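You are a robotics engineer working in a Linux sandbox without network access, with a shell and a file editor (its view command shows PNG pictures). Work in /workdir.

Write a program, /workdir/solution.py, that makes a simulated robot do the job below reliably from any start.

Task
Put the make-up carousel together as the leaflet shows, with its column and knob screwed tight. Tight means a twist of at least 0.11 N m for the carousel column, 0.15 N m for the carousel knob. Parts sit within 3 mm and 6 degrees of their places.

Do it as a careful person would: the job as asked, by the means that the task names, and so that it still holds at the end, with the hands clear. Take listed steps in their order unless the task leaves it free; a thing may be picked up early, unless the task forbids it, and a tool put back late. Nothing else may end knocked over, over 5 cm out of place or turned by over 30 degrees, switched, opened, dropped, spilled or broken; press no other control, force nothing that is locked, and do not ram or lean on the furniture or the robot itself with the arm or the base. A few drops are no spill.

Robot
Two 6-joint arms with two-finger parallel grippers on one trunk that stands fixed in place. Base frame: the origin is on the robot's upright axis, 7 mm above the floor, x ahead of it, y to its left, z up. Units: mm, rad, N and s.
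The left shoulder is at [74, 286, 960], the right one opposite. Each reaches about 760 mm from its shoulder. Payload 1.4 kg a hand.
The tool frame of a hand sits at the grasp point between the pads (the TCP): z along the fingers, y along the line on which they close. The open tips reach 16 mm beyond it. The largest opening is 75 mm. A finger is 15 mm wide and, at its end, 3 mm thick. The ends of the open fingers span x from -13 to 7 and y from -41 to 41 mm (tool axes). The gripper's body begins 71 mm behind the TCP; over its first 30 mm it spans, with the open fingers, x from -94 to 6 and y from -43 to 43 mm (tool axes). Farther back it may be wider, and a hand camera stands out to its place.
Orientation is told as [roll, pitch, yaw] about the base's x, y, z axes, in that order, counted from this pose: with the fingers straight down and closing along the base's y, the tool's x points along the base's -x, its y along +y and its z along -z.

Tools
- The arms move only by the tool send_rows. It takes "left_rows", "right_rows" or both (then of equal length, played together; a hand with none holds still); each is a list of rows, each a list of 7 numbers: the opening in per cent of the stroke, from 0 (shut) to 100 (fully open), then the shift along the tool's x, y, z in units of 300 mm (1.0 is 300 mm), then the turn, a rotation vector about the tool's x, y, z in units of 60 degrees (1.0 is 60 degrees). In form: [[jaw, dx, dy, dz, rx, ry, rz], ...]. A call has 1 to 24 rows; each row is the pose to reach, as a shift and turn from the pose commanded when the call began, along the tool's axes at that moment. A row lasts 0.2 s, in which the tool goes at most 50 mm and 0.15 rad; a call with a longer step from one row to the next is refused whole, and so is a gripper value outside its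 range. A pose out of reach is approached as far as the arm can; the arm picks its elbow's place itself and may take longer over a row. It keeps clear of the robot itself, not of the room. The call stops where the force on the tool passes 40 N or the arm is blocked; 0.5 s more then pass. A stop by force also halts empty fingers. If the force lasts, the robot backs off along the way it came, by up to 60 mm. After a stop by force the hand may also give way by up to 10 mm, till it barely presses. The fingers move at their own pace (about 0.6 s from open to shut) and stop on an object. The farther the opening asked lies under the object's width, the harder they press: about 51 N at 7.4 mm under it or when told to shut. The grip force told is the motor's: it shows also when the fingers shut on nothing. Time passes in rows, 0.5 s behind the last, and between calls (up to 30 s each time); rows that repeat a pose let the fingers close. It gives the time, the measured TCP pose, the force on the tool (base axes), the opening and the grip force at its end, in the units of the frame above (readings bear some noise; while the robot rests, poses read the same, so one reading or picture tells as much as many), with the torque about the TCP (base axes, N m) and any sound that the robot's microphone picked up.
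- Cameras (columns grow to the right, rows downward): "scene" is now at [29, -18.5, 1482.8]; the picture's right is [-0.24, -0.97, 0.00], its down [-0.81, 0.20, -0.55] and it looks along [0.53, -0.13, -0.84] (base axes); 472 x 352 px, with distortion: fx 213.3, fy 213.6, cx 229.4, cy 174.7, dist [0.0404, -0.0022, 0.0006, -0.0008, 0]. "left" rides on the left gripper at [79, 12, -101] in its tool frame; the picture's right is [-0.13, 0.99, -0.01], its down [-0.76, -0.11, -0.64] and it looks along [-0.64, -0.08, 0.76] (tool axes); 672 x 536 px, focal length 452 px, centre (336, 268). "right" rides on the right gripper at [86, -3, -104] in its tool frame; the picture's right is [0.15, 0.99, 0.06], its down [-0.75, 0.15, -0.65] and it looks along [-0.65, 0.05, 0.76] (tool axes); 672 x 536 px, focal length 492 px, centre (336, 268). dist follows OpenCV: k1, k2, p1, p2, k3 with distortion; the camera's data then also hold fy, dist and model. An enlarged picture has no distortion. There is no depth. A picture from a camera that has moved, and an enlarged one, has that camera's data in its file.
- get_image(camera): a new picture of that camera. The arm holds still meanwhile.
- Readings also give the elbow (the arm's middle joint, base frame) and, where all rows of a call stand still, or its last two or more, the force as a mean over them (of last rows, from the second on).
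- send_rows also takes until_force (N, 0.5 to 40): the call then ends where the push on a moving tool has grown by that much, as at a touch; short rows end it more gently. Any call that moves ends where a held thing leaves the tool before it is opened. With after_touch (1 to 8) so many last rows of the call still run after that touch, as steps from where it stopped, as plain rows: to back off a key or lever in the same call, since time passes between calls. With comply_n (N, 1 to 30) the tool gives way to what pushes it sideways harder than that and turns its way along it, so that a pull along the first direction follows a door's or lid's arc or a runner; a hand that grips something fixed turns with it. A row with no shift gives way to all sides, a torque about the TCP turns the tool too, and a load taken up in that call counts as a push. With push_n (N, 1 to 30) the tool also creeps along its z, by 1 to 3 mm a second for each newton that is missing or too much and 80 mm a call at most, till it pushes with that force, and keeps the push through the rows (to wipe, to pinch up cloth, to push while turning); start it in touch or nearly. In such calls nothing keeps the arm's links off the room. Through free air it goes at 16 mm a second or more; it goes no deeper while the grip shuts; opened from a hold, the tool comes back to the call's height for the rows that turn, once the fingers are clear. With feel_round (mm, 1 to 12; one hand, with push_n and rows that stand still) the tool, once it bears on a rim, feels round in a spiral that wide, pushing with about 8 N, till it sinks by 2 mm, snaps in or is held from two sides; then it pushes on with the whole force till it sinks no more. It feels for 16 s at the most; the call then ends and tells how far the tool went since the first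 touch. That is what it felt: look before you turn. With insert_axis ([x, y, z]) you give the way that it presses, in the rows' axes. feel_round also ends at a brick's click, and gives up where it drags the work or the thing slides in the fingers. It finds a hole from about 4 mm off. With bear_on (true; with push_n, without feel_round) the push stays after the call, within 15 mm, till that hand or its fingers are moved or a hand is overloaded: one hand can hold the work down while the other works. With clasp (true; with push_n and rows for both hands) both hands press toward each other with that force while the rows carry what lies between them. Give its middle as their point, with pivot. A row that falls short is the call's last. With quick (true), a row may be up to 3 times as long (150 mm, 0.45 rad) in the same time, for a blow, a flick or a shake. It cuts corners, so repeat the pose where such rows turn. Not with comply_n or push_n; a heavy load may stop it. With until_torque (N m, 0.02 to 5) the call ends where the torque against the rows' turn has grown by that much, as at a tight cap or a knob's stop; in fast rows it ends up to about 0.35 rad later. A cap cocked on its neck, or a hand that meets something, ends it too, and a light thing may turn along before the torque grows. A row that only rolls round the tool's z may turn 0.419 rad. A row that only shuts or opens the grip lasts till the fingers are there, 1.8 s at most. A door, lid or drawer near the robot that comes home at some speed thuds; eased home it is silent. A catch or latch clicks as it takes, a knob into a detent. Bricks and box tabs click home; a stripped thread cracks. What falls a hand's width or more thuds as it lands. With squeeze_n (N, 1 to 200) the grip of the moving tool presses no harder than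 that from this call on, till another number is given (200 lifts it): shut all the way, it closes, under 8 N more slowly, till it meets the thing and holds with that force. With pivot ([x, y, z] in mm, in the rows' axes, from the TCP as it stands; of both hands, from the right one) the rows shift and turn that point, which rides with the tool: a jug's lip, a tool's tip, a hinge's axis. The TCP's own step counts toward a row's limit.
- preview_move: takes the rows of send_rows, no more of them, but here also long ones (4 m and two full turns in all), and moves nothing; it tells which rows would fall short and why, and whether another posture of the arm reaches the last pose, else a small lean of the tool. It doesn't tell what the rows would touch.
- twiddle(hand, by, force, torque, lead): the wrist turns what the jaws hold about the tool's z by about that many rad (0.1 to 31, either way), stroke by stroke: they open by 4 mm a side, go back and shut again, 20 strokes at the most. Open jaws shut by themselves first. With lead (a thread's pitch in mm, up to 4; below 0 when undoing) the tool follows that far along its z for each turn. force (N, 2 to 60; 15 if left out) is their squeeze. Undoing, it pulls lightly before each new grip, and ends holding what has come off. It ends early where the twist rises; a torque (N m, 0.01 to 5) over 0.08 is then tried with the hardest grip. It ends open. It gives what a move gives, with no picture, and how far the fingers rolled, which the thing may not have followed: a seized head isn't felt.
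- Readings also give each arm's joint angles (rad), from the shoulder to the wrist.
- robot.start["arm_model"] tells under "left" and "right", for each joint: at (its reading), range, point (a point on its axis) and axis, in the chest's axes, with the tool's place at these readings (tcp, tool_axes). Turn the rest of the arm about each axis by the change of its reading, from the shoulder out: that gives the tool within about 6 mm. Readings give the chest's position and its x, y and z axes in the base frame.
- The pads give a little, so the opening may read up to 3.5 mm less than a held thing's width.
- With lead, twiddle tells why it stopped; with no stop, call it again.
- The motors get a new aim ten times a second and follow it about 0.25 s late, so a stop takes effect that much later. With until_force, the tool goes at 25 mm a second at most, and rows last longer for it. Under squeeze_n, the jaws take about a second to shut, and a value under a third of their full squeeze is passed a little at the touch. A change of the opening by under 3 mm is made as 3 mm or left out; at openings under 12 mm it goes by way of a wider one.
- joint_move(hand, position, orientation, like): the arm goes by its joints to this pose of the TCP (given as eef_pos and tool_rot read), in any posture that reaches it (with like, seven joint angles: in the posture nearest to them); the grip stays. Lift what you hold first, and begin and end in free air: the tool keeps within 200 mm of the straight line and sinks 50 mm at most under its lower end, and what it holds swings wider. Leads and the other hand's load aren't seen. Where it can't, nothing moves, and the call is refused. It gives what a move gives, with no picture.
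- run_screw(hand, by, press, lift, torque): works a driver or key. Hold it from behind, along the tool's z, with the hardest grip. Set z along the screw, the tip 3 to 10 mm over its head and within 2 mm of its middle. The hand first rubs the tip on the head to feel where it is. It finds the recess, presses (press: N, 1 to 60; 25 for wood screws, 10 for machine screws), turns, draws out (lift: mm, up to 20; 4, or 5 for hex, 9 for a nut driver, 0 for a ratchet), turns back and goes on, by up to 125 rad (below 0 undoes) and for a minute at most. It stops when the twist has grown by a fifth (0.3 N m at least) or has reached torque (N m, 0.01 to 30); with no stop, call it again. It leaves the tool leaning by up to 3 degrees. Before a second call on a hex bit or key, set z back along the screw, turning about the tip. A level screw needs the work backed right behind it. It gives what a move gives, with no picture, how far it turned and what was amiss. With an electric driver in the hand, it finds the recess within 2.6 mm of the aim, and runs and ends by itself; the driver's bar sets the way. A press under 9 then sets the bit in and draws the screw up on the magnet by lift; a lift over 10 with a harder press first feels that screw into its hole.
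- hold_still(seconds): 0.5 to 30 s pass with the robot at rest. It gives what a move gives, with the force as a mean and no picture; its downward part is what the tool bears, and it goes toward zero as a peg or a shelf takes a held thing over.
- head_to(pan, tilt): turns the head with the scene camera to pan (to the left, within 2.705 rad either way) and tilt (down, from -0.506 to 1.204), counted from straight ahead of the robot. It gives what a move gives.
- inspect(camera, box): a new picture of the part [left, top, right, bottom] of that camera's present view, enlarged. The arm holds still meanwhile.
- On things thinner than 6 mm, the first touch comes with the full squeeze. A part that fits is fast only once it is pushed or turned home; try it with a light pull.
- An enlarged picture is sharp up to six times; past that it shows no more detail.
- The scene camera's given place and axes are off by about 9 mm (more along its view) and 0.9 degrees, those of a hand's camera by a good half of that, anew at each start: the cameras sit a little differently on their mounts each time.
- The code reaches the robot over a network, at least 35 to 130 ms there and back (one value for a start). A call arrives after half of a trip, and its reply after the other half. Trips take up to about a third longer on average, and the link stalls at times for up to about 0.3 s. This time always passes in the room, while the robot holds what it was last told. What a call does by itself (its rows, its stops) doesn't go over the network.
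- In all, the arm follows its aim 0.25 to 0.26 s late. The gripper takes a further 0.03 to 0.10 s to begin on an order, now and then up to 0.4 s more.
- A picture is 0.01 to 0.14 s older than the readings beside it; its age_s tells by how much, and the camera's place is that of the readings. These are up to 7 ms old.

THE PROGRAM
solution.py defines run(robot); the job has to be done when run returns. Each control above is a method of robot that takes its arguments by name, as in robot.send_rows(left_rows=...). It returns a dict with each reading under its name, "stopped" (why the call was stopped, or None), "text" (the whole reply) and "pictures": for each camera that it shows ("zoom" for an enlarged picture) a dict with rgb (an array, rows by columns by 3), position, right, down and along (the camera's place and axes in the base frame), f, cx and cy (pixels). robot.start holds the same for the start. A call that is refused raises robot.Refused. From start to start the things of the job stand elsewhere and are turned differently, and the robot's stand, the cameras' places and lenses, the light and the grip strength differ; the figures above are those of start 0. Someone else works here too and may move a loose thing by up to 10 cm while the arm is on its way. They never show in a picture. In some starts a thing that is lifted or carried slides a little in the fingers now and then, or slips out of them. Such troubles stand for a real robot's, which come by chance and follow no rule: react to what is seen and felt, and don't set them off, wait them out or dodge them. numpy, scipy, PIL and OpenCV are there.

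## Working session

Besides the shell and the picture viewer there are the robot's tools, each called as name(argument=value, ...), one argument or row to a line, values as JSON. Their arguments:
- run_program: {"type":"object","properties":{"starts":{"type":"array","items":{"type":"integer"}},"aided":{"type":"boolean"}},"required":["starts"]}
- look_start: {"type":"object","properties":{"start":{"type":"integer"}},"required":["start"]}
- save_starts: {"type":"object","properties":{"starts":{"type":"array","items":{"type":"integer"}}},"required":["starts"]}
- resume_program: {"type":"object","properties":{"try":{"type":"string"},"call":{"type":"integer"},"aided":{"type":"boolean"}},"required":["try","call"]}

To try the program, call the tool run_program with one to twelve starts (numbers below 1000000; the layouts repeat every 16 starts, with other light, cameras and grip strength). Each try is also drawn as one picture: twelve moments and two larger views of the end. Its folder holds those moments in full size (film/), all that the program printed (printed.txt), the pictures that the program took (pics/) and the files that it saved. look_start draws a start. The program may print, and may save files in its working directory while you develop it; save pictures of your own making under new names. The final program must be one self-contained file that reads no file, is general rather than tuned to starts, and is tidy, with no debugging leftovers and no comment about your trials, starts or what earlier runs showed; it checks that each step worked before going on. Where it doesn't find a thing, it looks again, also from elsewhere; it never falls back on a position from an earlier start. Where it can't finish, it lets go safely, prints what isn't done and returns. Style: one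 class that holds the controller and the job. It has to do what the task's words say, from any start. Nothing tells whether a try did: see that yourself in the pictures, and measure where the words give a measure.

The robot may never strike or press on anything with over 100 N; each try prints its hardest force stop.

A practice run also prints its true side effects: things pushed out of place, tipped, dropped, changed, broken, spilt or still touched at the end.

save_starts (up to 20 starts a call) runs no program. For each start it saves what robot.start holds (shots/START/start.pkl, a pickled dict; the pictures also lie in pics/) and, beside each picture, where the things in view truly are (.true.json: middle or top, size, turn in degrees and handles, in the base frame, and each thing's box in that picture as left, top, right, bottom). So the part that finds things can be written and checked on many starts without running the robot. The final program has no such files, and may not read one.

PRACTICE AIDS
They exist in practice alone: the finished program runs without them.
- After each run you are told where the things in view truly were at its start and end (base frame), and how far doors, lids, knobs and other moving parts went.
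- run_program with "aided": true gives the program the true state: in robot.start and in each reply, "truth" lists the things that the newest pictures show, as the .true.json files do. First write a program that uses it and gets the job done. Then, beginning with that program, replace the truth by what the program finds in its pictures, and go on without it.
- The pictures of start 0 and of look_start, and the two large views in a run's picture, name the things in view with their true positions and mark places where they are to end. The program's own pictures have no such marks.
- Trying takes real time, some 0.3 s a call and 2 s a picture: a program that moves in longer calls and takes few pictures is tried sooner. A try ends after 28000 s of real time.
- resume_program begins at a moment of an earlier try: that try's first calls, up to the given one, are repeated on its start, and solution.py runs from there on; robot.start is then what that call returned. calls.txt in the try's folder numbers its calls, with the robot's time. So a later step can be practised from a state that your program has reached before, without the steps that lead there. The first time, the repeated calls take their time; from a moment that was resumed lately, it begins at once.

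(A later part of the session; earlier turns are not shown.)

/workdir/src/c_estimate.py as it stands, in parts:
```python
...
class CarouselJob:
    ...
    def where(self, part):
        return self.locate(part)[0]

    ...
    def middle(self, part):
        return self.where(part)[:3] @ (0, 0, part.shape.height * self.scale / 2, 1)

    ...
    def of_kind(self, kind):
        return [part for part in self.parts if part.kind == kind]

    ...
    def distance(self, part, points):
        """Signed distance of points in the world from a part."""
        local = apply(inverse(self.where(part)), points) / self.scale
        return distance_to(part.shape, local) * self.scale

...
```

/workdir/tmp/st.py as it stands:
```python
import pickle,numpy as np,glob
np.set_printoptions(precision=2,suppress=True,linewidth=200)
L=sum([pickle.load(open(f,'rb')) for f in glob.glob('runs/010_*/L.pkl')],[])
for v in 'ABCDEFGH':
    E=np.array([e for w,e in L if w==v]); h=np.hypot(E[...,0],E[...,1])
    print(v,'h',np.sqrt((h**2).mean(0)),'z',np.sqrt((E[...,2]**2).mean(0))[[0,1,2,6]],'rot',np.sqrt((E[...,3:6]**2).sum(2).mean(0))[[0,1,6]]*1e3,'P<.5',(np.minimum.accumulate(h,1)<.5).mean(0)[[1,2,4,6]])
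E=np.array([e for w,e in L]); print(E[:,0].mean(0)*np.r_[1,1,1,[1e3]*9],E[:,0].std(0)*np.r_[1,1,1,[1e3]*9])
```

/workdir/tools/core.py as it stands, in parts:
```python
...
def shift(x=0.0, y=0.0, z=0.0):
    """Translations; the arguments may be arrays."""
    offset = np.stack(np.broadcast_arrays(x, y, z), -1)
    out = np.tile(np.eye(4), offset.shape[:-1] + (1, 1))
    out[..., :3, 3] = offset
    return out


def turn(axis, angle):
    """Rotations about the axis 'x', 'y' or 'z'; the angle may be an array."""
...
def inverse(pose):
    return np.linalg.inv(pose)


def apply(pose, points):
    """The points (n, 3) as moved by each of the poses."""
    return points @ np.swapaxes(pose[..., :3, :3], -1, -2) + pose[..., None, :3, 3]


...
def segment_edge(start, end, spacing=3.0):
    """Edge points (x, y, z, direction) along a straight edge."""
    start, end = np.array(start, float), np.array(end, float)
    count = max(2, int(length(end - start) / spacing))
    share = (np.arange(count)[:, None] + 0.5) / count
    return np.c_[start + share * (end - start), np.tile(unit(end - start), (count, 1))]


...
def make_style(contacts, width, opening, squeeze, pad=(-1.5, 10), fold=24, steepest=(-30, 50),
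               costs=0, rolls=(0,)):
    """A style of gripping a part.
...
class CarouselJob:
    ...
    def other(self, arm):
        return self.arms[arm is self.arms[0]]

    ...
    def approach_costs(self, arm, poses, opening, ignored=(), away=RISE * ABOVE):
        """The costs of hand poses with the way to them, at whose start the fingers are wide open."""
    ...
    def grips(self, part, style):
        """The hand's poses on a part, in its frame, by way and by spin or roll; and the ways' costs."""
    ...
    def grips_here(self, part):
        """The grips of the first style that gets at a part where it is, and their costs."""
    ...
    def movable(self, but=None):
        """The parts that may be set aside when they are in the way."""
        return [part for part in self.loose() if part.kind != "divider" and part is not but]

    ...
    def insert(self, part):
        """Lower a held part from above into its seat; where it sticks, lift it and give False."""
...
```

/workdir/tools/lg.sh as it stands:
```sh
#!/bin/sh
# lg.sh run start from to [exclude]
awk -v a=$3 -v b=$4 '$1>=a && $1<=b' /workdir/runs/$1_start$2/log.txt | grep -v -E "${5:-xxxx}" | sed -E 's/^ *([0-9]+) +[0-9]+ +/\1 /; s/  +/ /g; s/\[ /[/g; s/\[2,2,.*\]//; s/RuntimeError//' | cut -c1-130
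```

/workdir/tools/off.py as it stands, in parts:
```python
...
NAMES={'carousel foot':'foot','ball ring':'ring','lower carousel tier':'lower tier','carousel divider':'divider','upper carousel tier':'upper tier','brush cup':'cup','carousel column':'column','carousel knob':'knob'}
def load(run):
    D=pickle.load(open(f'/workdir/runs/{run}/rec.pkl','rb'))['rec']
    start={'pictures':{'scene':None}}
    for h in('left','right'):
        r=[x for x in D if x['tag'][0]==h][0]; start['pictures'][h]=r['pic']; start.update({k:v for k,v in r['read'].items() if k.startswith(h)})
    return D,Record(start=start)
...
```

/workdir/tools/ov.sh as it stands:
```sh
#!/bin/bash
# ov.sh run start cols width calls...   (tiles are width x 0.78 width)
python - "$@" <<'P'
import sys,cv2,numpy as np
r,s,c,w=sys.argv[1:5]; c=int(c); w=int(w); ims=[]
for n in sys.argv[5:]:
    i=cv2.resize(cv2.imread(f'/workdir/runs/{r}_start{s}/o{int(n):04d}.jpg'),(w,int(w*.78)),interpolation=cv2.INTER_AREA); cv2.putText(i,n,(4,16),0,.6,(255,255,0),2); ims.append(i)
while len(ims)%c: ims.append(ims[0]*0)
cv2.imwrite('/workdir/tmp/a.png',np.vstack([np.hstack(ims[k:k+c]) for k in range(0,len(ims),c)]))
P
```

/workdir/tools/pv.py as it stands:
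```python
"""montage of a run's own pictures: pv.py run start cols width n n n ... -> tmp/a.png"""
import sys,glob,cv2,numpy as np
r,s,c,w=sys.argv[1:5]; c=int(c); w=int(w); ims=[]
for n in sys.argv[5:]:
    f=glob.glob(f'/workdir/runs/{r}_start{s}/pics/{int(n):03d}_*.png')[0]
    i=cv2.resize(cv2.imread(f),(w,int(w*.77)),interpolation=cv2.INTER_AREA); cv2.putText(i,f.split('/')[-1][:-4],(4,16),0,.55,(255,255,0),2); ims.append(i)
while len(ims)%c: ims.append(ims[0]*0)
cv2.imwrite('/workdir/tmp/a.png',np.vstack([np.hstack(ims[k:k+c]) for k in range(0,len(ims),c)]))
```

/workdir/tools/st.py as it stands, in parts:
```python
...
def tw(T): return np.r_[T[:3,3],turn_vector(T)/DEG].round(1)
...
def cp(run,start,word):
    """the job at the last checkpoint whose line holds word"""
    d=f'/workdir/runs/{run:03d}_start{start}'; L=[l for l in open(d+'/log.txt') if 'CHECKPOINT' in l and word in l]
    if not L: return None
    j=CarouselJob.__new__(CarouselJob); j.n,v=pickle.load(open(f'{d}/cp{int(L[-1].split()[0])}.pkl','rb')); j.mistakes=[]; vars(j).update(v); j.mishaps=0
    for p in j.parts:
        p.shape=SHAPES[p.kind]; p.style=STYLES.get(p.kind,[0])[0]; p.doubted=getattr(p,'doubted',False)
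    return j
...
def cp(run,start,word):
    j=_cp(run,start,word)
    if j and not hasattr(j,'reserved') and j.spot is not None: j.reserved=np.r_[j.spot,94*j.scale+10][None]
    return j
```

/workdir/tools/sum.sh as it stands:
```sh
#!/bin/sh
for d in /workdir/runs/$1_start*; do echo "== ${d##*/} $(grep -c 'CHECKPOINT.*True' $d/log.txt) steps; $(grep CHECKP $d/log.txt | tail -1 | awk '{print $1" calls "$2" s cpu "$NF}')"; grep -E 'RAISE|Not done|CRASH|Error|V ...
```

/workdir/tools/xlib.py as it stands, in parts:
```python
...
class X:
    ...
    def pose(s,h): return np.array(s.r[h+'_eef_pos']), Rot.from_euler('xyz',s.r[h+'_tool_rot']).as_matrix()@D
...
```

run_program(
  starts=[147,145,152,170,165,160],
  aided=true,
)

```text
start 147: the program ran to its end; ended at 1428 s after 1072 calls; force stops 0; side effects: none; picture: runs/047_start147/film.png
truly, at the start (base frame, mm): carousel foot middle [509.0, -73.0, 769.0], turned 44.0 degrees; ball ring middle [504.0, -256.0, 751.0], turned -180.0 degrees; lower carousel tier middle [590.0, 285.0, 769.0], turned -83.0 degrees; carousel divider middle [364.0, -214.0, 778.0], turned 0.0 degrees; carousel divider middle [378.0, -235.0, 778.0], turned -179.0 degrees; carousel divider middle [360.0, -260.0, 778.0], turned -177.0 degrees; carousel divider middle [361.0, -286.0, 778.0], turned -5.0 degrees; carousel divider middle [368.0, -344.0, 778.0], turned -177.0 degrees; carousel divider middle [372.0, -379.0, 778.0], turned 172.0 degrees; upper carousel tier middle [708.0, -316.0, 755.0], turned -25.0 degrees; brush cup middle [374.0, 274.0, 775.0], turned 3.0 degrees; brush cup middle [450.0, 119.0, 775.0], turned 42.0 degrees; brush cup middle [439.0, 359.0, 775.0], turned -117.0 degrees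; carousel column middle [693.0, 6.0, 760.0], turned 86.0 degrees; carousel knob middle [392.0, 96.0, 759.0], turned -12.0 degrees; divider holder middle [379.0, -284.0, 756.0], turned -89.0 degrees
truly, at the end (base frame, mm): lower carousel tier middle [420.0, -81.0, 793.0], turned -94.0 degrees; carousel divider middle [376.0, -50.0, 798.0], turned -34.0 degrees; carousel divider middle [424.0, -28.0, 798.0], turned -94.0 degrees; carousel divider middle [416.0, -134.0, 798.0], turned 86.0 degrees; carousel divider middle [372.0, -104.0, 798.0], turned -154.0 degrees; upper carousel tier middle [420.0, -80.0, 897.0], turned 84.0 degrees; brush cup middle [374.0, -76.0, 921.0], turned 75.0 degrees; brush cup middle [439.0, -122.0, 921.0], turned 145.0 degrees; brush cup middle [447.0, -44.0, 921.0], turned -108.0 degrees; carousel knob middle [420.0, -81.0, 918.0], turned -5.0 degrees; pink gift box right front ear middle [370.0, -637.0, 747.0], turned to -0.0 degrees (shut 90.0, open 0.0); pink gift box right side middle [361.0, -744.0, 747.0], turned to 0.0 degrees (shut 90.0, open 0.0); boxed mascara middle [434.0, -462.0, 756.0], turned -32.0 degrees; pink gift box inner wall middle [485.0, -588.0, 747.0], turned to -0.0 degrees (shut 90.0, open 0.0); pink gift box wall top middle [483.0, -616.0, 747.0], turned to -0.0 degrees (shut 90.0, open 0.0); bamboo tray middle [417.0, 752.0, 763.0], turned -49.0 degrees
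truly, parts that move: pink gift box right front ear turns from 90 (shut) to 0 (open) degrees: -0 at the start, -0 to -0 on the way, -0 at the end; pink gift box right side turns from 90 (shut) to 0 (open) degrees: 0 at the start, 0 to 0 on the way, 0 at the end; pink gift box inner wall turns from 90 (shut) to 0 (open) degrees: -0 at the start, -0 to -0 on the way, -0 at the end; pink gift box wall top turns from 90 (shut) to 0 (open) degrees: -0 at the start, -0 to -0 on the way, -0 at the end

start 145: the program ran to its end; ended at 1583 s after 1181 calls; force stops 0; side effects: none; picture: runs/047_start145/film.png
truly, at the start (base frame, mm): carousel foot middle [661.0, -243.0, 761.0], turned -126.0 degrees; ball ring middle [475.0, -212.0, 741.0], turned -7.0 degrees; lower carousel tier middle [736.0, -22.0, 761.0], turned -45.0 degrees; carousel divider middle [394.0, -397.0, 771.0], turned 18.0 degrees; carousel divider middle [405.0, -432.0, 771.0], turned 18.0 degrees; carousel divider middle [416.0, -466.0, 771.0], turned 18.0 degrees; carousel divider middle [424.0, -486.0, 771.0], turned -155.0 degrees; carousel divider middle [449.0, -547.0, 771.0], turned -167.0 degrees; carousel divider middle [461.0, -580.0, 771.0], turned -150.0 degrees; upper carousel tier middle [661.0, -488.0, 746.0], turned 175.0 degrees; brush cup middle [495.0, -18.0, 767.0], turned 115.0 degrees; brush cup middle [552.0, 4.0, 767.0], turned 70.0 degrees; brush cup middle [538.0, 95.0, 767.0], turned -62.0 degrees; carousel column middle [471.0, -89.0, 751.0], turned 121.0 degrees; carousel knob middle [582.0, 145.0, 750.0], turned 128.0 degrees; divider holder middle [422.0, -484.0, 747.0], turned -72.0 degrees
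truly, at the end (base frame, mm): lower carousel tier middle [485.0, -71.0, 788.0], turned -34.0 degrees; carousel divider middle [489.0, -12.0, 793.0], turned 86.0 degrees; carousel divider middle [480.0, -131.0, 793.0], turned -94.0 degrees; carousel divider middle [432.0, -96.0, 793.0], turned -154.0 degrees; carousel divider middle [436.0, -37.0, 793.0], turned 146.0 degrees; upper carousel tier middle [485.0, -71.0, 903.0], turned -155.0 degrees; brush cup middle [435.0, -67.0, 929.0], turned 104.0 degrees; brush cup middle [505.0, -117.0, 929.0], turned -79.0 degrees; brush cup middle [514.0, -29.0, 929.0], turned 33.0 degrees; carousel knob middle [485.0, -71.0, 925.0], turned 77.0 degrees; boxed mascara middle [401.0, -634.0, 746.0], turned -38.0 degrees; divider holder middle [420.0, -480.0, 747.0], turned -72.0 degrees; pink gift box right front ear middle [305.0, -798.0, 737.0], turned to -0.0 degrees (shut 90.0, open 0.0); pink gift box inner wall middle [427.0, -769.0, 737.0], turned to -0.0 degrees (shut 90.0, open 0.0); pink gift box wall top middle [420.0, -796.0, 737.0], turned to -0.0 degrees (shut 90.0, open 0.0); pink gift box right side middle [280.0, -903.0, 737.0], turned to 0.0 degrees (shut 90.0, open 0.0)
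truly, parts that move: pink gift box inner wall turns from 90 (shut) to 0 (open) degrees: -0 at the start, -0 to -0 on the way, -0 at the end; pink gift box right front ear turns from 90 (shut) to 0 (open) degrees: -0 at the start, -0 to -0 on the way, -0 at the end; pink gift box wall top turns from 90 (shut) to 0 (open) degrees: -0 at the start, -0 to -0 on the way, -0 at the end; pink gift box right side turns from 90 (shut) to 0 (open) degrees: 0 at the start, 0 to 0 on the way, 0 at the end

start 152: the program ran to its end; ended at 690 s after 508 calls; force stops 0; side effects: spin low is still touched; spin fin is still touched; spin fin is still touched; picture: runs/047_start152/film.png
truly, at the start (base frame, mm): carousel foot middle [535.0, -48.0, 757.0], turned 153.0 degrees; ball ring middle [454.0, 227.0, 739.0], turned 164.0 degrees; lower carousel tier middle [653.0, 287.0, 757.0], turned 32.0 degrees; carousel divider middle [454.0, -218.0, 767.0], turned -157.0 degrees; carousel divider middle [455.0, -250.0, 767.0], turned -170.0 degrees; carousel divider middle [464.0, -280.0, 767.0], turned -168.0 degrees; carousel divider middle [492.0, -337.0, 767.0], turned -172.0 degrees; carousel divider middle [508.0, -370.0, 767.0], turned -170.0 degrees; carousel divider middle [508.0, -395.0, 767.0], turned 15.0 degrees; upper carousel tier middle [659.0, -256.0, 743.0], turned -153.0 degrees; brush cup middle [704.0, 31.0, 764.0], turned 142.0 degrees; brush cup middle [521.0, 311.0, 764.0], turned -112.0 degrees; brush cup middle [423.0, 344.0, 764.0], turned 166.0 degrees; carousel column middle [403.0, -81.0, 748.0], turned 105.0 degrees; carousel knob middle [656.0, -46.0, 747.0], turned 87.0 degrees; boxed mascara middle [392.0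, -512.0, 744.0], turned 41.0 degrees
truly, at the end (base frame, mm): carousel foot middle [414.0, -128.0, 757.0], turned 153.0 degrees; lower carousel tier middle [415.0, -130.0, 790.0], turned 38.0 degrees; carousel divider middle [445.0, -219.0, 759.0], turned -164.0 degrees; carousel divider middle [370.0, -166.0, 791.0], turned -142.0 degrees; carousel divider middle [362.0, -111.0, 797.0], turned 158.0 degrees; carousel divider middle [468.0, -153.0, 793.0], turned 158.0 degrees; carousel divider middle [422.0, -186.0, 789.0], turned -82.0 degrees; carousel divider middle [406.0, -75.0, 801.0], turned 98.0 degrees; upper carousel tier middle [659.0, -256.0, 743.0], turned -153.0 degrees; brush cup middle [704.0, 31.0, 764.0], turned 142.0 degrees; brush cup middle [521.0, 311.0, 764.0], turned -112.0 degrees; brush cup middle [423.0, 344.0, 764.0], turned 166.0 degrees; carousel column middle [390.0, -403.0, 748.0], turned -165.0 degrees; carousel knob middle [656.0, -46.0, 747.0], turned 87.0 degrees; divider holder middle [486.0, -315.0, 744.0], turned -76.0 degrees; boxed mascara middle [392.0, -512.0, 744.0], turned 41.0 degrees
truly, parts that move: pink gift box right front ear turns from 90 (shut) to 0 (open) degrees: -0 at the start, -0 to -0 on the way, -0 at the end

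start 170: the program ran to its end; ended at 1544 s after 1116 calls; force stops 0; side effects: none; picture: runs/047_start170/film.png
truly, at the start (base frame, mm): carousel foot middle [555.0, 28.0, 760.0], turned -96.0 degrees; ball ring middle [380.0, 83.0, 742.0], turned 167.0 degrees; lower carousel tier middle [585.0, 235.0, 760.0], turned -76.0 degrees; carousel divider middle [536.0, -226.0, 769.0], turned 0.0 degrees; carousel divider middle [560.0, -244.0, 769.0], turned -167.0 degrees; carousel divider middle [516.0, -270.0, 769.0], turned -171.0 degrees; carousel divider middle [512.0, -317.0, 769.0], turned 1.0 degrees; carousel divider middle [520.0, -370.0, 769.0], turned -179.0 degrees; carousel divider middle [537.0, -390.0, 769.0], turned 0.0 degrees; upper carousel tier middle [778.0, -203.0, 747.0], turned -141.0 degrees; brush cup middle [406.0, 297.0, 766.0], turned 80.0 degrees; brush cup middle [385.0, 182.0, 766.0], turned -160.0 degrees; brush cup middle [552.0, 375.0, 766.0], turned 13.0 degrees; carousel column middle [550.0, -120.0, 752.0], turned -168.0 degrees; carousel knob middle [711.0, 41.0, 750.0], turned -35.0 degrees; pink gift box right front ear middle [473.0, -641.0, 739.0], turned to -0.0 degrees (shut 90.0, open 0.0)
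truly, at the end (base frame, mm): lower carousel tier middle [432.0, -38.0, 784.0], turned -92.0 degrees; carousel divider middle [431.0, -91.0, 789.0], turned 88.0 degrees; carousel divider middle [386.0, -63.0, 789.0], turned -152.0 degrees; carousel divider middle [387.0, -10.0, 789.0], turned -32.0 degrees; carousel divider middle [434.0, 16.0, 789.0], turned -92.0 degrees; upper carousel tier middle [433.0, -37.0, 888.0], turned -92.0 degrees; brush cup middle [409.0, -75.0, 911.0], turned -72.0 degrees; brush cup middle [411.0, 3.0, 911.0], turned -102.0 degrees; brush cup middle [478.0, -39.0, 911.0], turned 71.0 degrees; carousel knob middle [432.0, -38.0, 908.0], turned 118.0 degrees; bamboo tray middle [325.0, 741.0, 754.0], turned -41.0 degrees; pink gift box right front ear middle [473.0, -641.0, 739.0], turned to -0.0 degrees (shut 90.0, open 0.0); pink gift box right side middle [480.0, -748.0, 739.0], turned to 0.0 degrees (shut 90.0, open 0.0)
truly, parts that move: pink gift box right front ear turns from 90 (shut) to 0 (open) degrees: -0 at the start, -0 to -0 on the way, -0 at the end; pink gift box right side turns from 90 (shut) to 0 (open) degrees: 0 at the start, 0 to 0 on the way, 0 at the end

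start 165: the program ran to its end; ended at 1409 s after 1086 calls; force stops 0; side effects: none; picture: runs/047_start165/film.png
truly, at the start (base frame, mm): carousel foot middle [524.0, 145.0, 764.0], turned -95.0 degrees; ball ring middle [410.0, 78.0, 745.0], turned -147.0 degrees; lower carousel tier middle [571.0, 388.0, 764.0], turned 5.0 degrees; carousel divider middle [444.0, -117.0, 773.0], turned 9.0 degrees; carousel divider middle [437.0, -163.0, 773.0], turned 178.0 degrees; carousel divider middle [455.0, -185.0, 773.0], turned -171.0 degrees; carousel divider middle [437.0, -206.0, 773.0], turned -178.0 degrees; carousel divider middle [465.0, -252.0, 773.0], turned -171.0 degrees; carousel divider middle [446.0, -271.0, 773.0], turned -172.0 degrees; upper carousel tier middle [644.0, -82.0, 750.0], turned 176.0 degrees; brush cup middle [695.0, 95.0, 770.0], turned 24.0 degrees; brush cup middle [371.0, 197.0, 770.0], turned -68.0 degrees; brush cup middle [416.0, 265.0, 770.0], turned -59.0 degrees; carousel column middle [682.0, 214.0, 755.0], turned 141.0 degrees; carousel knob middle [516.0, -42.0, 754.0], turned 7.0 degrees; bamboo tray middle [242.0, 814.0, 757.0], turned -35.0 degrees
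truly, at the end (base frame, mm): lower carousel tier middle [436.0, 61.0, 789.0], turned -155.0 degrees; carousel divider middle [391.0, 92.0, 794.0], turned -34.0 degrees; carousel divider middle [441.0, 117.0, 794.0], turned -95.0 degrees; carousel divider middle [386.0, 37.0, 794.0], turned -155.0 degrees; carousel divider middle [432.0, 5.0, 794.0], turned -94.0 degrees; upper carousel tier middle [436.0, 61.0, 898.0], turned 144.0 degrees; brush cup middle [483.0, 57.0, 922.0], turned 33.0 degrees; brush cup middle [416.0, 104.0, 922.0], turned 166.0 degrees; brush cup middle [408.0, 22.0, 922.0], turned -50.0 degrees; carousel knob middle [436.0, 61.0, 919.0], turned -46.0 degrees; bamboo tray middle [242.0, 814.0, 757.0], turned -35.0 degrees; pink gift box right front ear middle [539.0, -543.0, 741.0], turned to -0.0 degrees (shut 90.0, open 0.0)
truly, parts that move: pink gift box right front ear turns from 90 (shut) to 0 (open) degrees: -0 at the start, -0 to -0 on the way, -0 at the end

start 160: the program ran to its end; ended at 1415 s after 1086 calls; force stops 0; side effects: none; picture: runs/047_start160/film.png
truly, at the start (base frame, mm): carousel foot middle [601.0, -100.0, 759.0], turned -175.0 degrees; ball ring middle [451.0, -197.0, 739.0], turned 116.0 degrees; lower carousel tier middle [639.0, 126.0, 759.0], turned 135.0 degrees; carousel divider middle [396.0, -267.0, 769.0], turned 165.0 degrees; carousel divider middle [401.0, -326.0, 769.0], turned 161.0 degrees; carousel divider middle [392.0, -351.0, 769.0], turned 167.0 degrees; carousel divider middle [390.0, -373.0, 769.0], turned 159.0 degrees; carousel divider middle [375.0, -421.0, 769.0], turned 167.0 degrees; carousel divider middle [368.0, -445.0, 769.0],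 turned 158.0 degrees; upper carousel tier middle [632.0, -409.0, 744.0], turned -130.0 degrees; brush cup middle [476.0, -48.0, 765.0], turned -19.0 degrees; brush cup middle [422.0, 77.0, 765.0], turned -4.0 degrees; brush cup middle [440.0, 255.0, 765.0], turned -122.0 degrees; carousel column middle [598.0, -259.0, 749.0], turned -162.0 degrees; carousel knob middle [423.0, 18.0, 748.0], turned 19.0 degrees; divider holder middle [388.0, -368.0, 745.0], turned -103.0 degrees
truly, at the end (base frame, mm): lower carousel tier middle [429.0, -122.0, 786.0], turned 144.0 degrees; carousel divider middle [376.0, -146.0, 791.0], turned -156.0 degrees; carousel divider middle [424.0, -181.0, 791.0], turned -96.0 degrees; carousel divider middle [382.0, -88.0, 791.0], turned 144.0 degrees; carousel divider middle [435.0, -64.0, 791.0], turned -95.0 degrees; upper carousel tier middle [429.0, -122.0, 901.0], turned -156.0 degrees; brush cup middle [457.0, -81.0, 926.0], turned -9.0 degrees; brush cup middle [450.0, -168.0, 926.0], turned -159.0 degrees; brush cup middle [378.0, -117.0, 926.0], turned -112.0 degrees; carousel knob middle [429.0, -122.0, 923.0], turned 4.0 degrees; pink gift box right front ear middle [362.0, -744.0, 735.0], turned to -0.0 degrees (shut 90.0, open 0.0); bamboo tray middle [447.0, 643.0, 749.0], turned -51.0 degrees; boxed mascara middle [450.0, -611.0, 743.0], turned -6.0 degrees; divider holder middle [388.0, -367.0, 745.0], turned -103.0 degrees; pink gift box inner wall middle [479.0, -698.0, 735.0], turned to -0.0 degrees (shut 90.0, open 0.0); hair towel middle [247.0, 920.0, 766.0], its own corners [[131.0, 965.0, 736.0], [262.0, 929.0, 736.0], [297.0, 824.0, 736.0], [213.0, 1018.0, 737.0]], 18% lying open
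truly, parts that move: pink gift box right front ear turns from 90 (shut) to 0 (open) degrees: -0 at the start, -0 to -0 on the way, -0 at the end; pink gift box inner wall turns from 90 (shut) to 0 (open) degrees: -0 at the start, -0 to -0 on the way, -0 at the end
```

```bash
cd /workdir; sh tools/sum.sh 047 170 | head -50; grep -h "FLIPPED" runs/047_*/log.txt; for s in 145 170 165 160; do echo == $s; awk '/ gather/{f=1} f{print} /CHECKPOINT gather/{exit}' runs/047_start$s/log.txt | grep -v "look\|settled\|lift" | cut -c1-100 | head -24; done; grep YAWS runs/047_start147/log.txt | awk 'NR%4==1' | cut -c1-190 | head -3
```

```text
== 047_start145 20 steps; 1181 calls 1583 s cpu 109
1048 1442 ('the cup has shifted in the fingers')
== 047_start147 20 steps; 1072 calls 1428 s cpu 97
1022 1368 ("the cup isn't where it should be")
== 047_start152 9 steps; 403 calls 492 s cpu 42
299 390 ("the divider isn't where it should be")
436 581 ('the divider is out of reach')
471 634 ("the fingers don't get to the divider")
508 690 ('the fingers missed the divider')
508 690 AttributeError("'NoneType' object has no attribute 'squeeze'")
508 690 CRASH Traceback (most recent call last):
AttributeError: 'NoneType' object has no attribute 'squeeze'
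== 047_start160 20 steps; 1086 calls 1415 s cpu 91
== 047_start165 20 steps; 1086 calls 1409 s cpu 96
== 047_start170 20 steps; 1116 calls 1543 s cpu 97
52 112 ("the foot isn't where it should be")
== 145
 475  576 gather
 475  576 CHECKPOINT gather () True cpu 41
== 170
 491  608 gather
 491  608  make_way knob
 491  608   tow knob
 492  614    reach_for left knob [-7.   2.  39.7] 36
 509  634    jaw 25.2 7.4
 513  642    survey
 520  647 CHECKPOINT gather () True cpu 45
== 165
 490  572 gather
 490  572  make_way knob
 490  572   tow knob
 491  582    reach_for right knob [-10.8   0.9  16.9] 25
 500  595    jaw 23.0 16.4
 504  604    survey
 511  608 CHECKPOINT gather () True cpu 45
== 160
 455  530 gather
 455  530  make_way knob
 455  530   set_aside cup
 455  530    take cup #3
 455  530     pick cup view #2
 456  535      reach_for left cup [-0.4  1.4 58. ] 61.86
 463  546      jaw 42.2 10.2
 468  551    set_down cup #3
 468  551     bring_over cup #3 65
 473  559     let_go cup [439.9 150.6   0. ] [2,2,0.10,0.00,0.00,0.03]
 478  564 CHECKPOINT gather () True cpu 38
 751  993   YAWS [('lower tier', -94.0, [420.0, -81.0, 793.0]), ('upper tier', 85.0, [420.0, -80.0, 897.0]), ('knob', -129.0, [420.0, -81.0, 926.0])]
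 776 1028   YAWS [('lower tier', -94.0, [420.0, -81.0, 793.0]), ('upper tier', 85.0, [420.0, -80.0, 897.0]), ('knob', -96.0, [420.0, -81.0, 924.0])]
 798 1061   YAWS [('lower tier', -94.0, [420.0, -81.0, 793.0]), ('upper tier', 85.0, [420.0, -80.0, 897.0]), ('knob', -64.0, [420.0, -81.0, 923.0])]
```

```bash
cd /workdir && sh tools/lg.sh 047 152 270 312 "settled\|lift" | cut -c1-170; echo ...; sh tools/lg.sh 047 152 403 510 "settled\|lift" | cut -c1-170 | head -90; grep YAWS runs/047_start147/log.txt | sed 's/.*upper tier., \([-0-9.]*\).*/\1/' | tr '\n' ' '
```

```text
270 lift [0.7 0.4 0.9]
271 look r 1.6 div*67 div62 upp77 hol50
272 look H div*64(2.2,1d)
272 bring_over divider #4 52.48
273 insert divider
274 look r 0.4 low71 div*60 div77 div63 kno72 cup75(2.5,0d)
275 look H div*66 low67
276 settled 0 [-0.6 0.3 -1.1] 0.3d lag [-0. 2. -3.] room 0.53
277 look r 0.4 low71 div*60 div62 kno75 cup69
278 look H div*62 low70
283 settled 4 [-0.1 -0.3 -1.3] 0.6d lag [-0. -0. -2.] room 0.55
291 offset insert [-0.6 -1.6 -0.7 0.1 -0. 0.3]
291 offset insert [-0.6 -1.6 -0.7 0.1 -0. 0.3]
291 let_go divider [423.6 -158.2 30. ] [1,1,3,0.04,0.04,0.04] lower tier
296 look r 0.2 low72 div63 div74 div54 kno73 cup77
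296 check_seat divider right 0
296 offset sits [0. -0. -0.1 -0.1 -0. -0.1]
296 CHECKPOINT lay_on ('divider',) True cpu 30
296 lay_on divider
296 take divider #3
296 pick divider view #2
296 reach_for right divider [-3.2 0. 48.4] 12.75
298 look r 0.4 low69 div66 div69 upp77 kno72 hol45
299 look H div!40
299 RAISE ("the divider isn't where it should be")
299 PRINT Trouble: the divider isn't where it should be.
299 recover
299 survey
306 look H low68 div61 div65 div61(3.2,1d) div!37 div64 div65 col68 upp69 kno63 cup68 cup69 cup54(2.2,0d) hol52
306 found divider [1, 2] 4s (1, [453.0, -194.0, 15.0], 0.39, True)
306 lay_on divider
306 take divider #3
306 pick divider view #2
306 reach_for right divider [-3.2 0. 48.3] 12.75
308 look r 1.0 div69 div53(16.5,3d) div64 upp79 kno71 hol45
312 settled 2 [-0.4 -0.1 -0.1] 0.2d lag [-1. 2. -3.] room 0.60
...
403 look r 0.0 low74 div59 div62
403 check_seat divider right 0
403 offset sits [0. 0.2 -0.1 -0.5 -0. 0.2]
403 CHECKPOINT lay_on ('divider',) True cpu 42
403 lay_on divider
403 take divider #1
403 examine divider
404 look H low69 div60 div61 div70 div66
406 look r 0.6 low54 div68(8.0,1d) upp68 kno66 hol49
408 look r 0.2 low56 div75 div!28 div60 upp69 hol47
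410 look r 0.8 div44(22.8,3d) col73 upp67 hol53
413 look H low72 div61 div72 div56(7.6,2d) div70 div68 hol48
413 make_way divider
413 tow divider
413 search divider
416 look r 1.6 low75 div63 div61 div66 div72 div63 col78 kno68 hol52
418 look r 1.1 col61
421 look r 0.7 upp77 hol51
423 look r 0.5 kno61 cup76
426 look l 0.3 cup83
428 look l 0.9 cup69 cup81
431 look l 0.9 kno59 cup65
436 look r 1.1 col64 upp78 hol56
436 found divider [1] 1s (1, [441.0, -209.0, 25.0], 0.57, True)
436 RAISE ('the divider is out of reach')
436 PRINT Trouble: the divider is out of reach.
436 recover
436 survey
444 look H low70 div59 div65 div71 div52(12.3,7d) div63 div61 col68 upp69 kno62 cup68 cup69 cup58 hol51
444 found divider [1, 2] 4s (1, [430.0, -204.0, 32.0], 1.0, True)
444 lay_on divider
444 take divider #1
444 examine divider
445 look H low72 div62 div64 div61 div69 div68 hol51
447 look r 0.9 low71 div68 div67 div65(22.4,21d) div60 upp71 hol48
450 look r 0.6 low66 div68 div64(7.4,9d) div84 div67 upp79 hol47
452 look r 0.3 low72 div64 div77 div75 div70(3.9,1d) div72 col62 upp76 kno75 cup64 hol44
454 look H low72 div62 div68 div70 div68 div68 hol51
454 pick divider view #2
454 reach_for left divider [-34.1 0. 50.5] 9.17
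457 look l 1.7 low57 div56 div62 div62(1.4,0d) div52 div48 upp57(1.3,0d)
468 settled 9 [-0.1 -0. -1.6] 0.1d lag [1. 0. 2.] room 0.16
469 look l 0.7 low52 div49 div56 div72 div58 div63 upp47 cup72(3.5,7d) hol43
471 settled 1 [5.4 -11.9 18.3] 4.3d lag [-6. 21. -36.] room 0.01
471 RAISE ("the fingers don't get to the divider")
471 PRINT Trouble: the fingers don't get to the divider.
471 recover
471 withdraw left
474 survey
482 look H low70 div59 div65 div68 div56 div64 div63 col68 upp69 kno63 cup68 cup69 cup53(7.0,2d) hol52
482 lay_on divider
482 take divider #1
482 examine divider
483 look H low73 div62 div67 div52 div69 div69 hol51
485 look r 0.4 low76 div65 div66 div51 div65 div68 upp74 hol51
488 look r 0.2 low69 div70 div60 div68 upp77 hol49
490 look r 0.4 low71 div64 div74 div75 div75 div68 div64 col67 upp75 kno73 cup61(1.8,7d) hol54
492 look H low73 div60 div66 div55(3.9,3d) div69 div66 hol52
492 pick divider view #2
492 reach_for right divider [-4.8 -4.8 49.2] 25.46
494 look r 1.0 low72 div73 div75 div65(3.9,1d) div68 upp76 kno74 cup61(0.8,3d) hol50
501 settled 5 [0.2 0.6 0.3] 0.4d lag [-0. -0. -2.] room 0.61
502 look r 0.5 low69 div72 div64 div69 upp79 hol48
504 settled 1 [0.3 0.2 -0.3] 0.4d lag [-1. 0. -3.] room 0.56
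505 jaw 11.2 4.5
507 jaw 11.2 4.4
508 jaw 7.7 26.4
508 RAISE ('the fingers missed the divider')
508 PRINT Trouble: the fingers missed the divider.
508 recover
508 RAISE AttributeError("'NoneType' object has no attribute 'squeeze'")
508 CRASH Traceback (most recent call last):
85.0 86.0 85.0 85.0 85.0 85.0 85.0 85.0 85.0 85.0 85.0 85.0 85.0 85.0 85.0 85.0 85.0 85.0 84.0 84.0 84.0 84.0 84.0 84.0 84.0 84.0 84.0 84.0 84.0 84.0 84.0 84.0 
```

```bash
cd /workdir && sh tools/lg.sh 047 152 180 272 | grep "look\|pick\|CHECK\|RAISE\|set_\|let_go" | cut -c1-150 | head -50; bash tools/ov.sh 047 152 4 400 299 406 410 447 469 490 494 502
```

```text
183 look r 0.2 low71 div74 div*60 div74 div70 div69 div66 upp78 kno70 cup70 hol46
184 look H div*75
186 look r 0.5 low74 div74 div*70 div51 div68 div67 div74 col60 kno67 cup67
187 look H div*71 low71
191 look r 0.1 low75 div*64 div56 div72 div70 div64 col56 kno66 cup66
192 look H div*72 low70
204 let_go divider [378. -71.5 29.8] [1,1,3,0.04,0.04,0.04] lower tier
209 look r 0.6 low73 div66 col58 upp63
209 CHECKPOINT lay_on ('divider',) True cpu 25
209 pick divider view #2
211 look r 0.3 low68 div75 div86 div72 div71 div72 upp81 hol46
216 look r 0.2 low74 div77 div76 div63 div68 upp76 kno65 hol48
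223 look r 0.4 low71 div76 div86 div69 div*66 div70 upp79 kno70 cup71 hol51
224 look H div*72
226 look r 0.4 low75 div71 div71 div*72 upp81 cup71 hol61
227 look H div*70 low69
229 look r 0.3 low74 div68 div70 div*71 upp78 cup73 hol60
230 look H div*68 low69
242 let_go divider [375.3 -128.3 29.9] [1,1,3,0.04,0.04,0.04] lower tier
247 look r 0.4 low73 div60 div72 div67 upp76 kno73 hol62
247 CHECKPOINT lay_on ('divider',) True cpu 28
247 pick divider view #2
249 look r 1.0 div71 div70 div70 upp77 hol51
262 look r 0.1 div73 div67 div63 upp70 hol47
271 look r 1.6 div*67 div62 upp77 hol50
272 look H div*64(2.2,1d)
```

View /workdir/tmp/a.png

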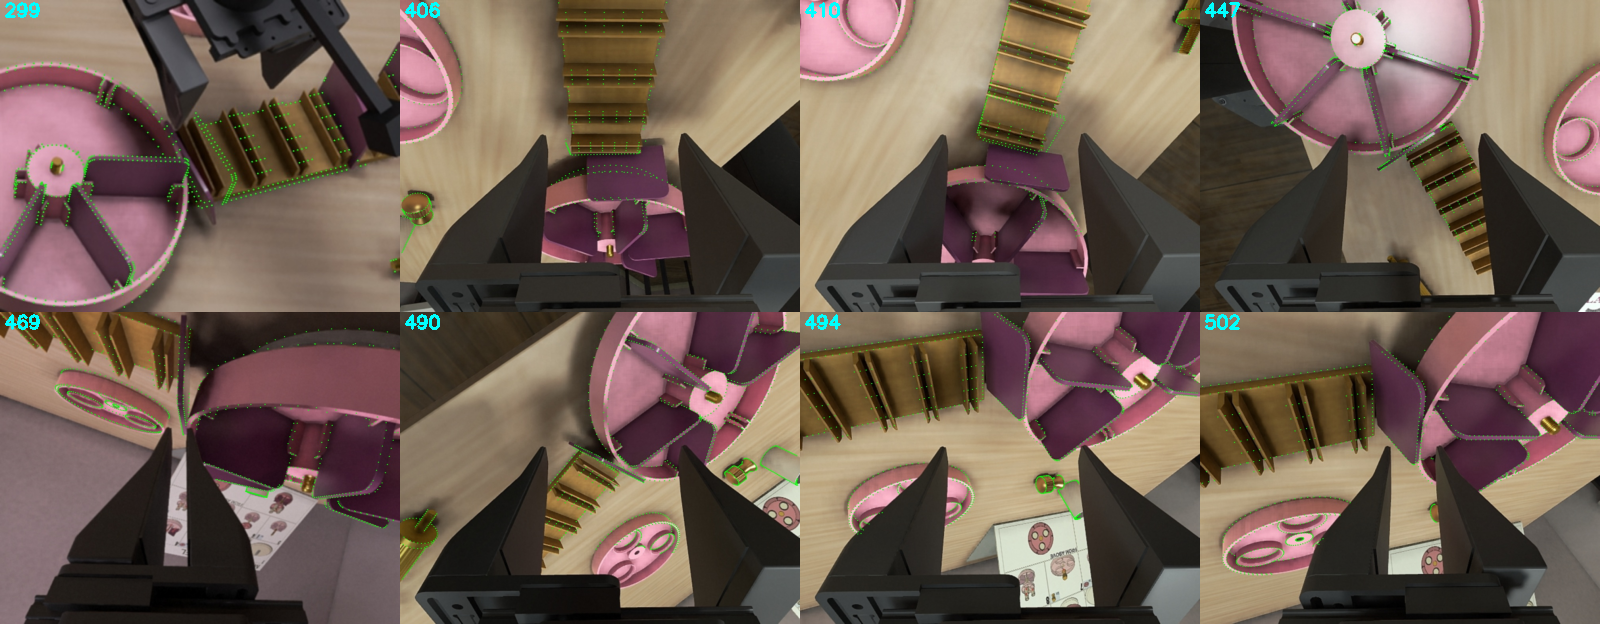

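```bash
cd /workdir && cat > tmp/n4.py <<'E'
import sys,re,os; sys.path.insert(0,'/workdir/tools')
from st import *
run,s=47,152
last=None
for f in sorted(glob.glob(f'/workdir/runs/{run:03d}_start{s}/v*.pkl')):
    n=int(f[-8:-4])
    if n>310: break
    T=pickle.load(open(f,'rb'))[0]['truth'] or []
    r=[(t['name'][-6:],t['centre'],t.get('yaw'),t.get('tilt')) for t in T if (NAMES.get(t['name'])=='divider' and abs(t['centre'][1]+215)<18) or NAMES.get(t['name'])=='holder']
    if r and r!=last: print(n,r)
    last=r or last
for w in ("('lower tier',) True",):
    j=cp(run,s,w); print(tw(j.where(j.foot)),tw(j.where(j.holder)),j.scale)
    for p in j.of_kind('divider'):
        foot = apply(j.where(p), j.scale * segment_edge((-35, 0, 9), (35, 0, 9))[:, :3])
        print(j.middle(p).round(),tw(inverse(j.where(j.holder))@j.where(p)),'cost %.1f play %.1f'%(j.grips_here(p)[1].min(),j.distance(j.holder,foot).min()),p.doubted)
print(HOLDER_SLOTS)
E
python tmp/n4.py | cut -c1-170 | tail -42
```

```text
9 [('ivider', [454.0, -218.0, 767.0], -157.0, 0)]
271 [('ivider', [444.0, -206.0, 766.0], -160.0, 19)]
296 [('ivider', [442.0, -207.0, 766.0], -159.0, 18)]
[ 425.4 -102.3    0.1   -0.1   -0.1    0.2] [ 485.5 -311.4   -0.     0.    -0.   -74.9] 1.0210547075686083
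[ 509. -371.   33.] [63.2  7.2  7.5 -0.3  0.4 84.4] cost 0.0 play 2.5 False
[ 464. -281.   33.] [-35.5 -12.6   7.8   0.7   1.1  86.4] cost 0.0 play 8.6 False
[ 508. -395.   33.] [86.6 -0.2  7.3 -0.1  1.  89.2] cost 0.0 play -5.2 False
[ 455. -219.   33.] [-97.4  -5.8   7.9  -0.3   0.1  98.1] cost 0.0 play 1.9 False
[ 456. -251.   33.] [-66.4 -13.2   7.8   0.3   0.4  84.5] cost 0.0 play 5.7 False
[ 492. -338.   33.] [27.1 -0.5  7.4  0.7  1.  83. ] cost 0.0 play 1.1 False
[-85 -51 -17  17  51  85]
```

```bash
cd /workdir && cat > tmp/n3.py <<'E'
import sys,re,os; sys.path.insert(0,'/workdir/tools')
from st import *
for run,s in ((44,128),(43,136),(43,138),(43,131),(43,124)):
    j=cp(run,s,"screw ('knob',) True"); j.upper.pose=j.upper.pose@turn('z',-10*DEG)
    st=make_style(shift(z=[45,56,66]),25,40,40,pad=(0,11),steepest=(-100,110))
    G=j.grips(j.column,st).poses.reshape(-1,4,4)
    for arm in j.arms:
        h=j.other(arm); P=j.where(j.column)@G
        c=j.approach_costs(h,P,40,(arm,*j.movable()),RISE*ALONG)
        ok=np.flatnonzero(np.isfinite(c))
        print(run,s,h.name,len(ok),sorted(set(np.degrees(np.arccos(-P[ok,2,2])).round().tolist())))
E
python tmp/n3.py
```

```text
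44 128 right 0 []
44 128 left 0 []
43 136 right 0 []
43 136 left 0 []
43 138 right 0 []
43 138 left 0 []
43 131 right 0 []
43 131 left 0 []
43 124 right 0 []
43 124 left 0 []
```

```bash
cd /workdir && ls runs/045_start147/film; ls runs/045_start147/pics | grep png | sort -n | awk -F_ '{printf "%s%s ", $1, substr($2,1,1)}' | rev | cut -c1-480 | rev; echo; cat runs/045_start147/printed.txt; grep -v send_rows runs/045_start147/calls.txt | awk '$2>900{printf "%s:%s:%s ", $1,$2,substr($4,1,1)}' | cut -c1-900
```

```text
00_0s.png
01_51s.png
02_104s.png
03_148s.png
04_228s.png
05_314s.png
06_482s.png
07_673s.png
08_834s.png
09_982s.png
10_1216s.png
11_1394s.png

The carousel is built.
700:901.1:g 701:901.5:i 713:912.3:g 714:912.6:i 719:917.8:g 721:922.7:i 723:928.9:g 726:932.2:g 727:932.7:i 731:936.2:i 734:943.3:g 739:947.4:g 893:1238.0:g 895:1243.5:i 896:1243.7:i 897:1243.7:i 898:1243.8:i 899:1243.9:i 900:1244.0:i 902:1251.8:g 905:1254.7:g 911:1262.3:g 912:1262.8:i 914:1267.0:g 915:1267.6:i 919:1270.3:g 920:1270.8:i 935:1290.2:g 936:1290.7:i 939:1293.1:g 940:1293.6:i 954:1307.6:g 956:1311.8:g 959:1314.6:g 965:1322.5:g 966:1322.9:i 968:1326.8:g 969:1327.2:i 971:1328.6:g 972:1329.0:i 984:1341.2:g 988:1353.7:g 994:1358.9:g 1003:1369.1:g 1004:1369.2:i 1006:1374.3:g 1007:1374.6:i 1009:1376.0:g 1010:1376.3:i 1022:1388.1:g 1024:1393.3:i 1025:1393.4:i 1026:1393.5:i 1027:1393.6:i 1028:1393.7:i 1029:1393.8:i bash: rev: command not found
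bash: rev: command not found
```

```bash
cd /workdir && ls runs/045_start147/pics | grep png | sort -n | awk -F_ '{printf "%s%s\n", $1, substr($2,1,1)}' | tail -52 | head -22 | tr '\n' ' '; N=$(ls runs/045_start147/pics | grep png | sort -n | awk -F_ '{print $1}' | tail -49 | head -8 | sed 's/^0*//'); python tools/pv.py 045 147 4 400 $N; awk '$1>738 && $1<894{printf "%s ", $2}' runs/045_start147/calls.txt | cut -c1-1200
```

```text
772r 774z 777l 780l 781z 785z 788r 793r 952r 954z 955z 956z 957z 958z 959z 961l 964l 970l 971z 973l 974z 978l 947.4 948.9 949.9 950.9 951.9 956.9 957.9 958.9 964.4 965.2 966.0 966.8 967.8 968.8 969.8 974.7 975.7 977.1 982.4 983.2 984.2 985.2 986.2 991.2 992.2 993.2 998.6 999.4 1000.2 1001.4 1002.4 1003.4 1008.6 1009.6 1010.5 1015.9 1016.7 1017.5 1018.5 1019.5 1020.5 1025.4 1026.4 1027.4 1032.7 1033.5 1034.3 1035.1 1036.7 1037.7 1038.8 1043.7 1044.7 1045.7 1051.0 1051.8 1052.8 1053.8 1054.8 1059.8 1060.8 1061.8 1067.1 1067.9 1068.9 1069.9 1070.9 1075.9 1076.9 1077.9 1083.2 1084.0 1085.5 1086.5 1087.5 1092.4 1093.4 1094.4 1099.8 1100.6 1101.4 1102.4 1103.4 1104.4 1109.3 1110.3 1111.3 1116.7 1117.5 1118.5 1119.5 1120.5 1125.4 1126.4 1127.4 1132.7 1133.5 1134.5 1135.5 1136.5 1141.5 1142.5 1143.5 1148.8 1149.6 1150.6 1151.6 1152.6 1157.5 1158.8 1159.8 1165.1 1165.9 1166.7 1167.5 1168.5 1169.5 1170.5 1175.4 1176.4 1177.4 1182.7 1183.5 1185.0 1186.0 1187.0 1191.9 1193.0 1194.0 1199.3 1200.1 1201.7 1202.7 1203.7 1208.6 1209.6 1210.6 1215.9 1216.7 1217.5 1218.3 1219.5 1220.5 1221.5 1222.5 1223.5 1224.5 1226.5 1227.5 1228.5 1230.6 1236.0 1236.9 1237.9 1238.0 
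```

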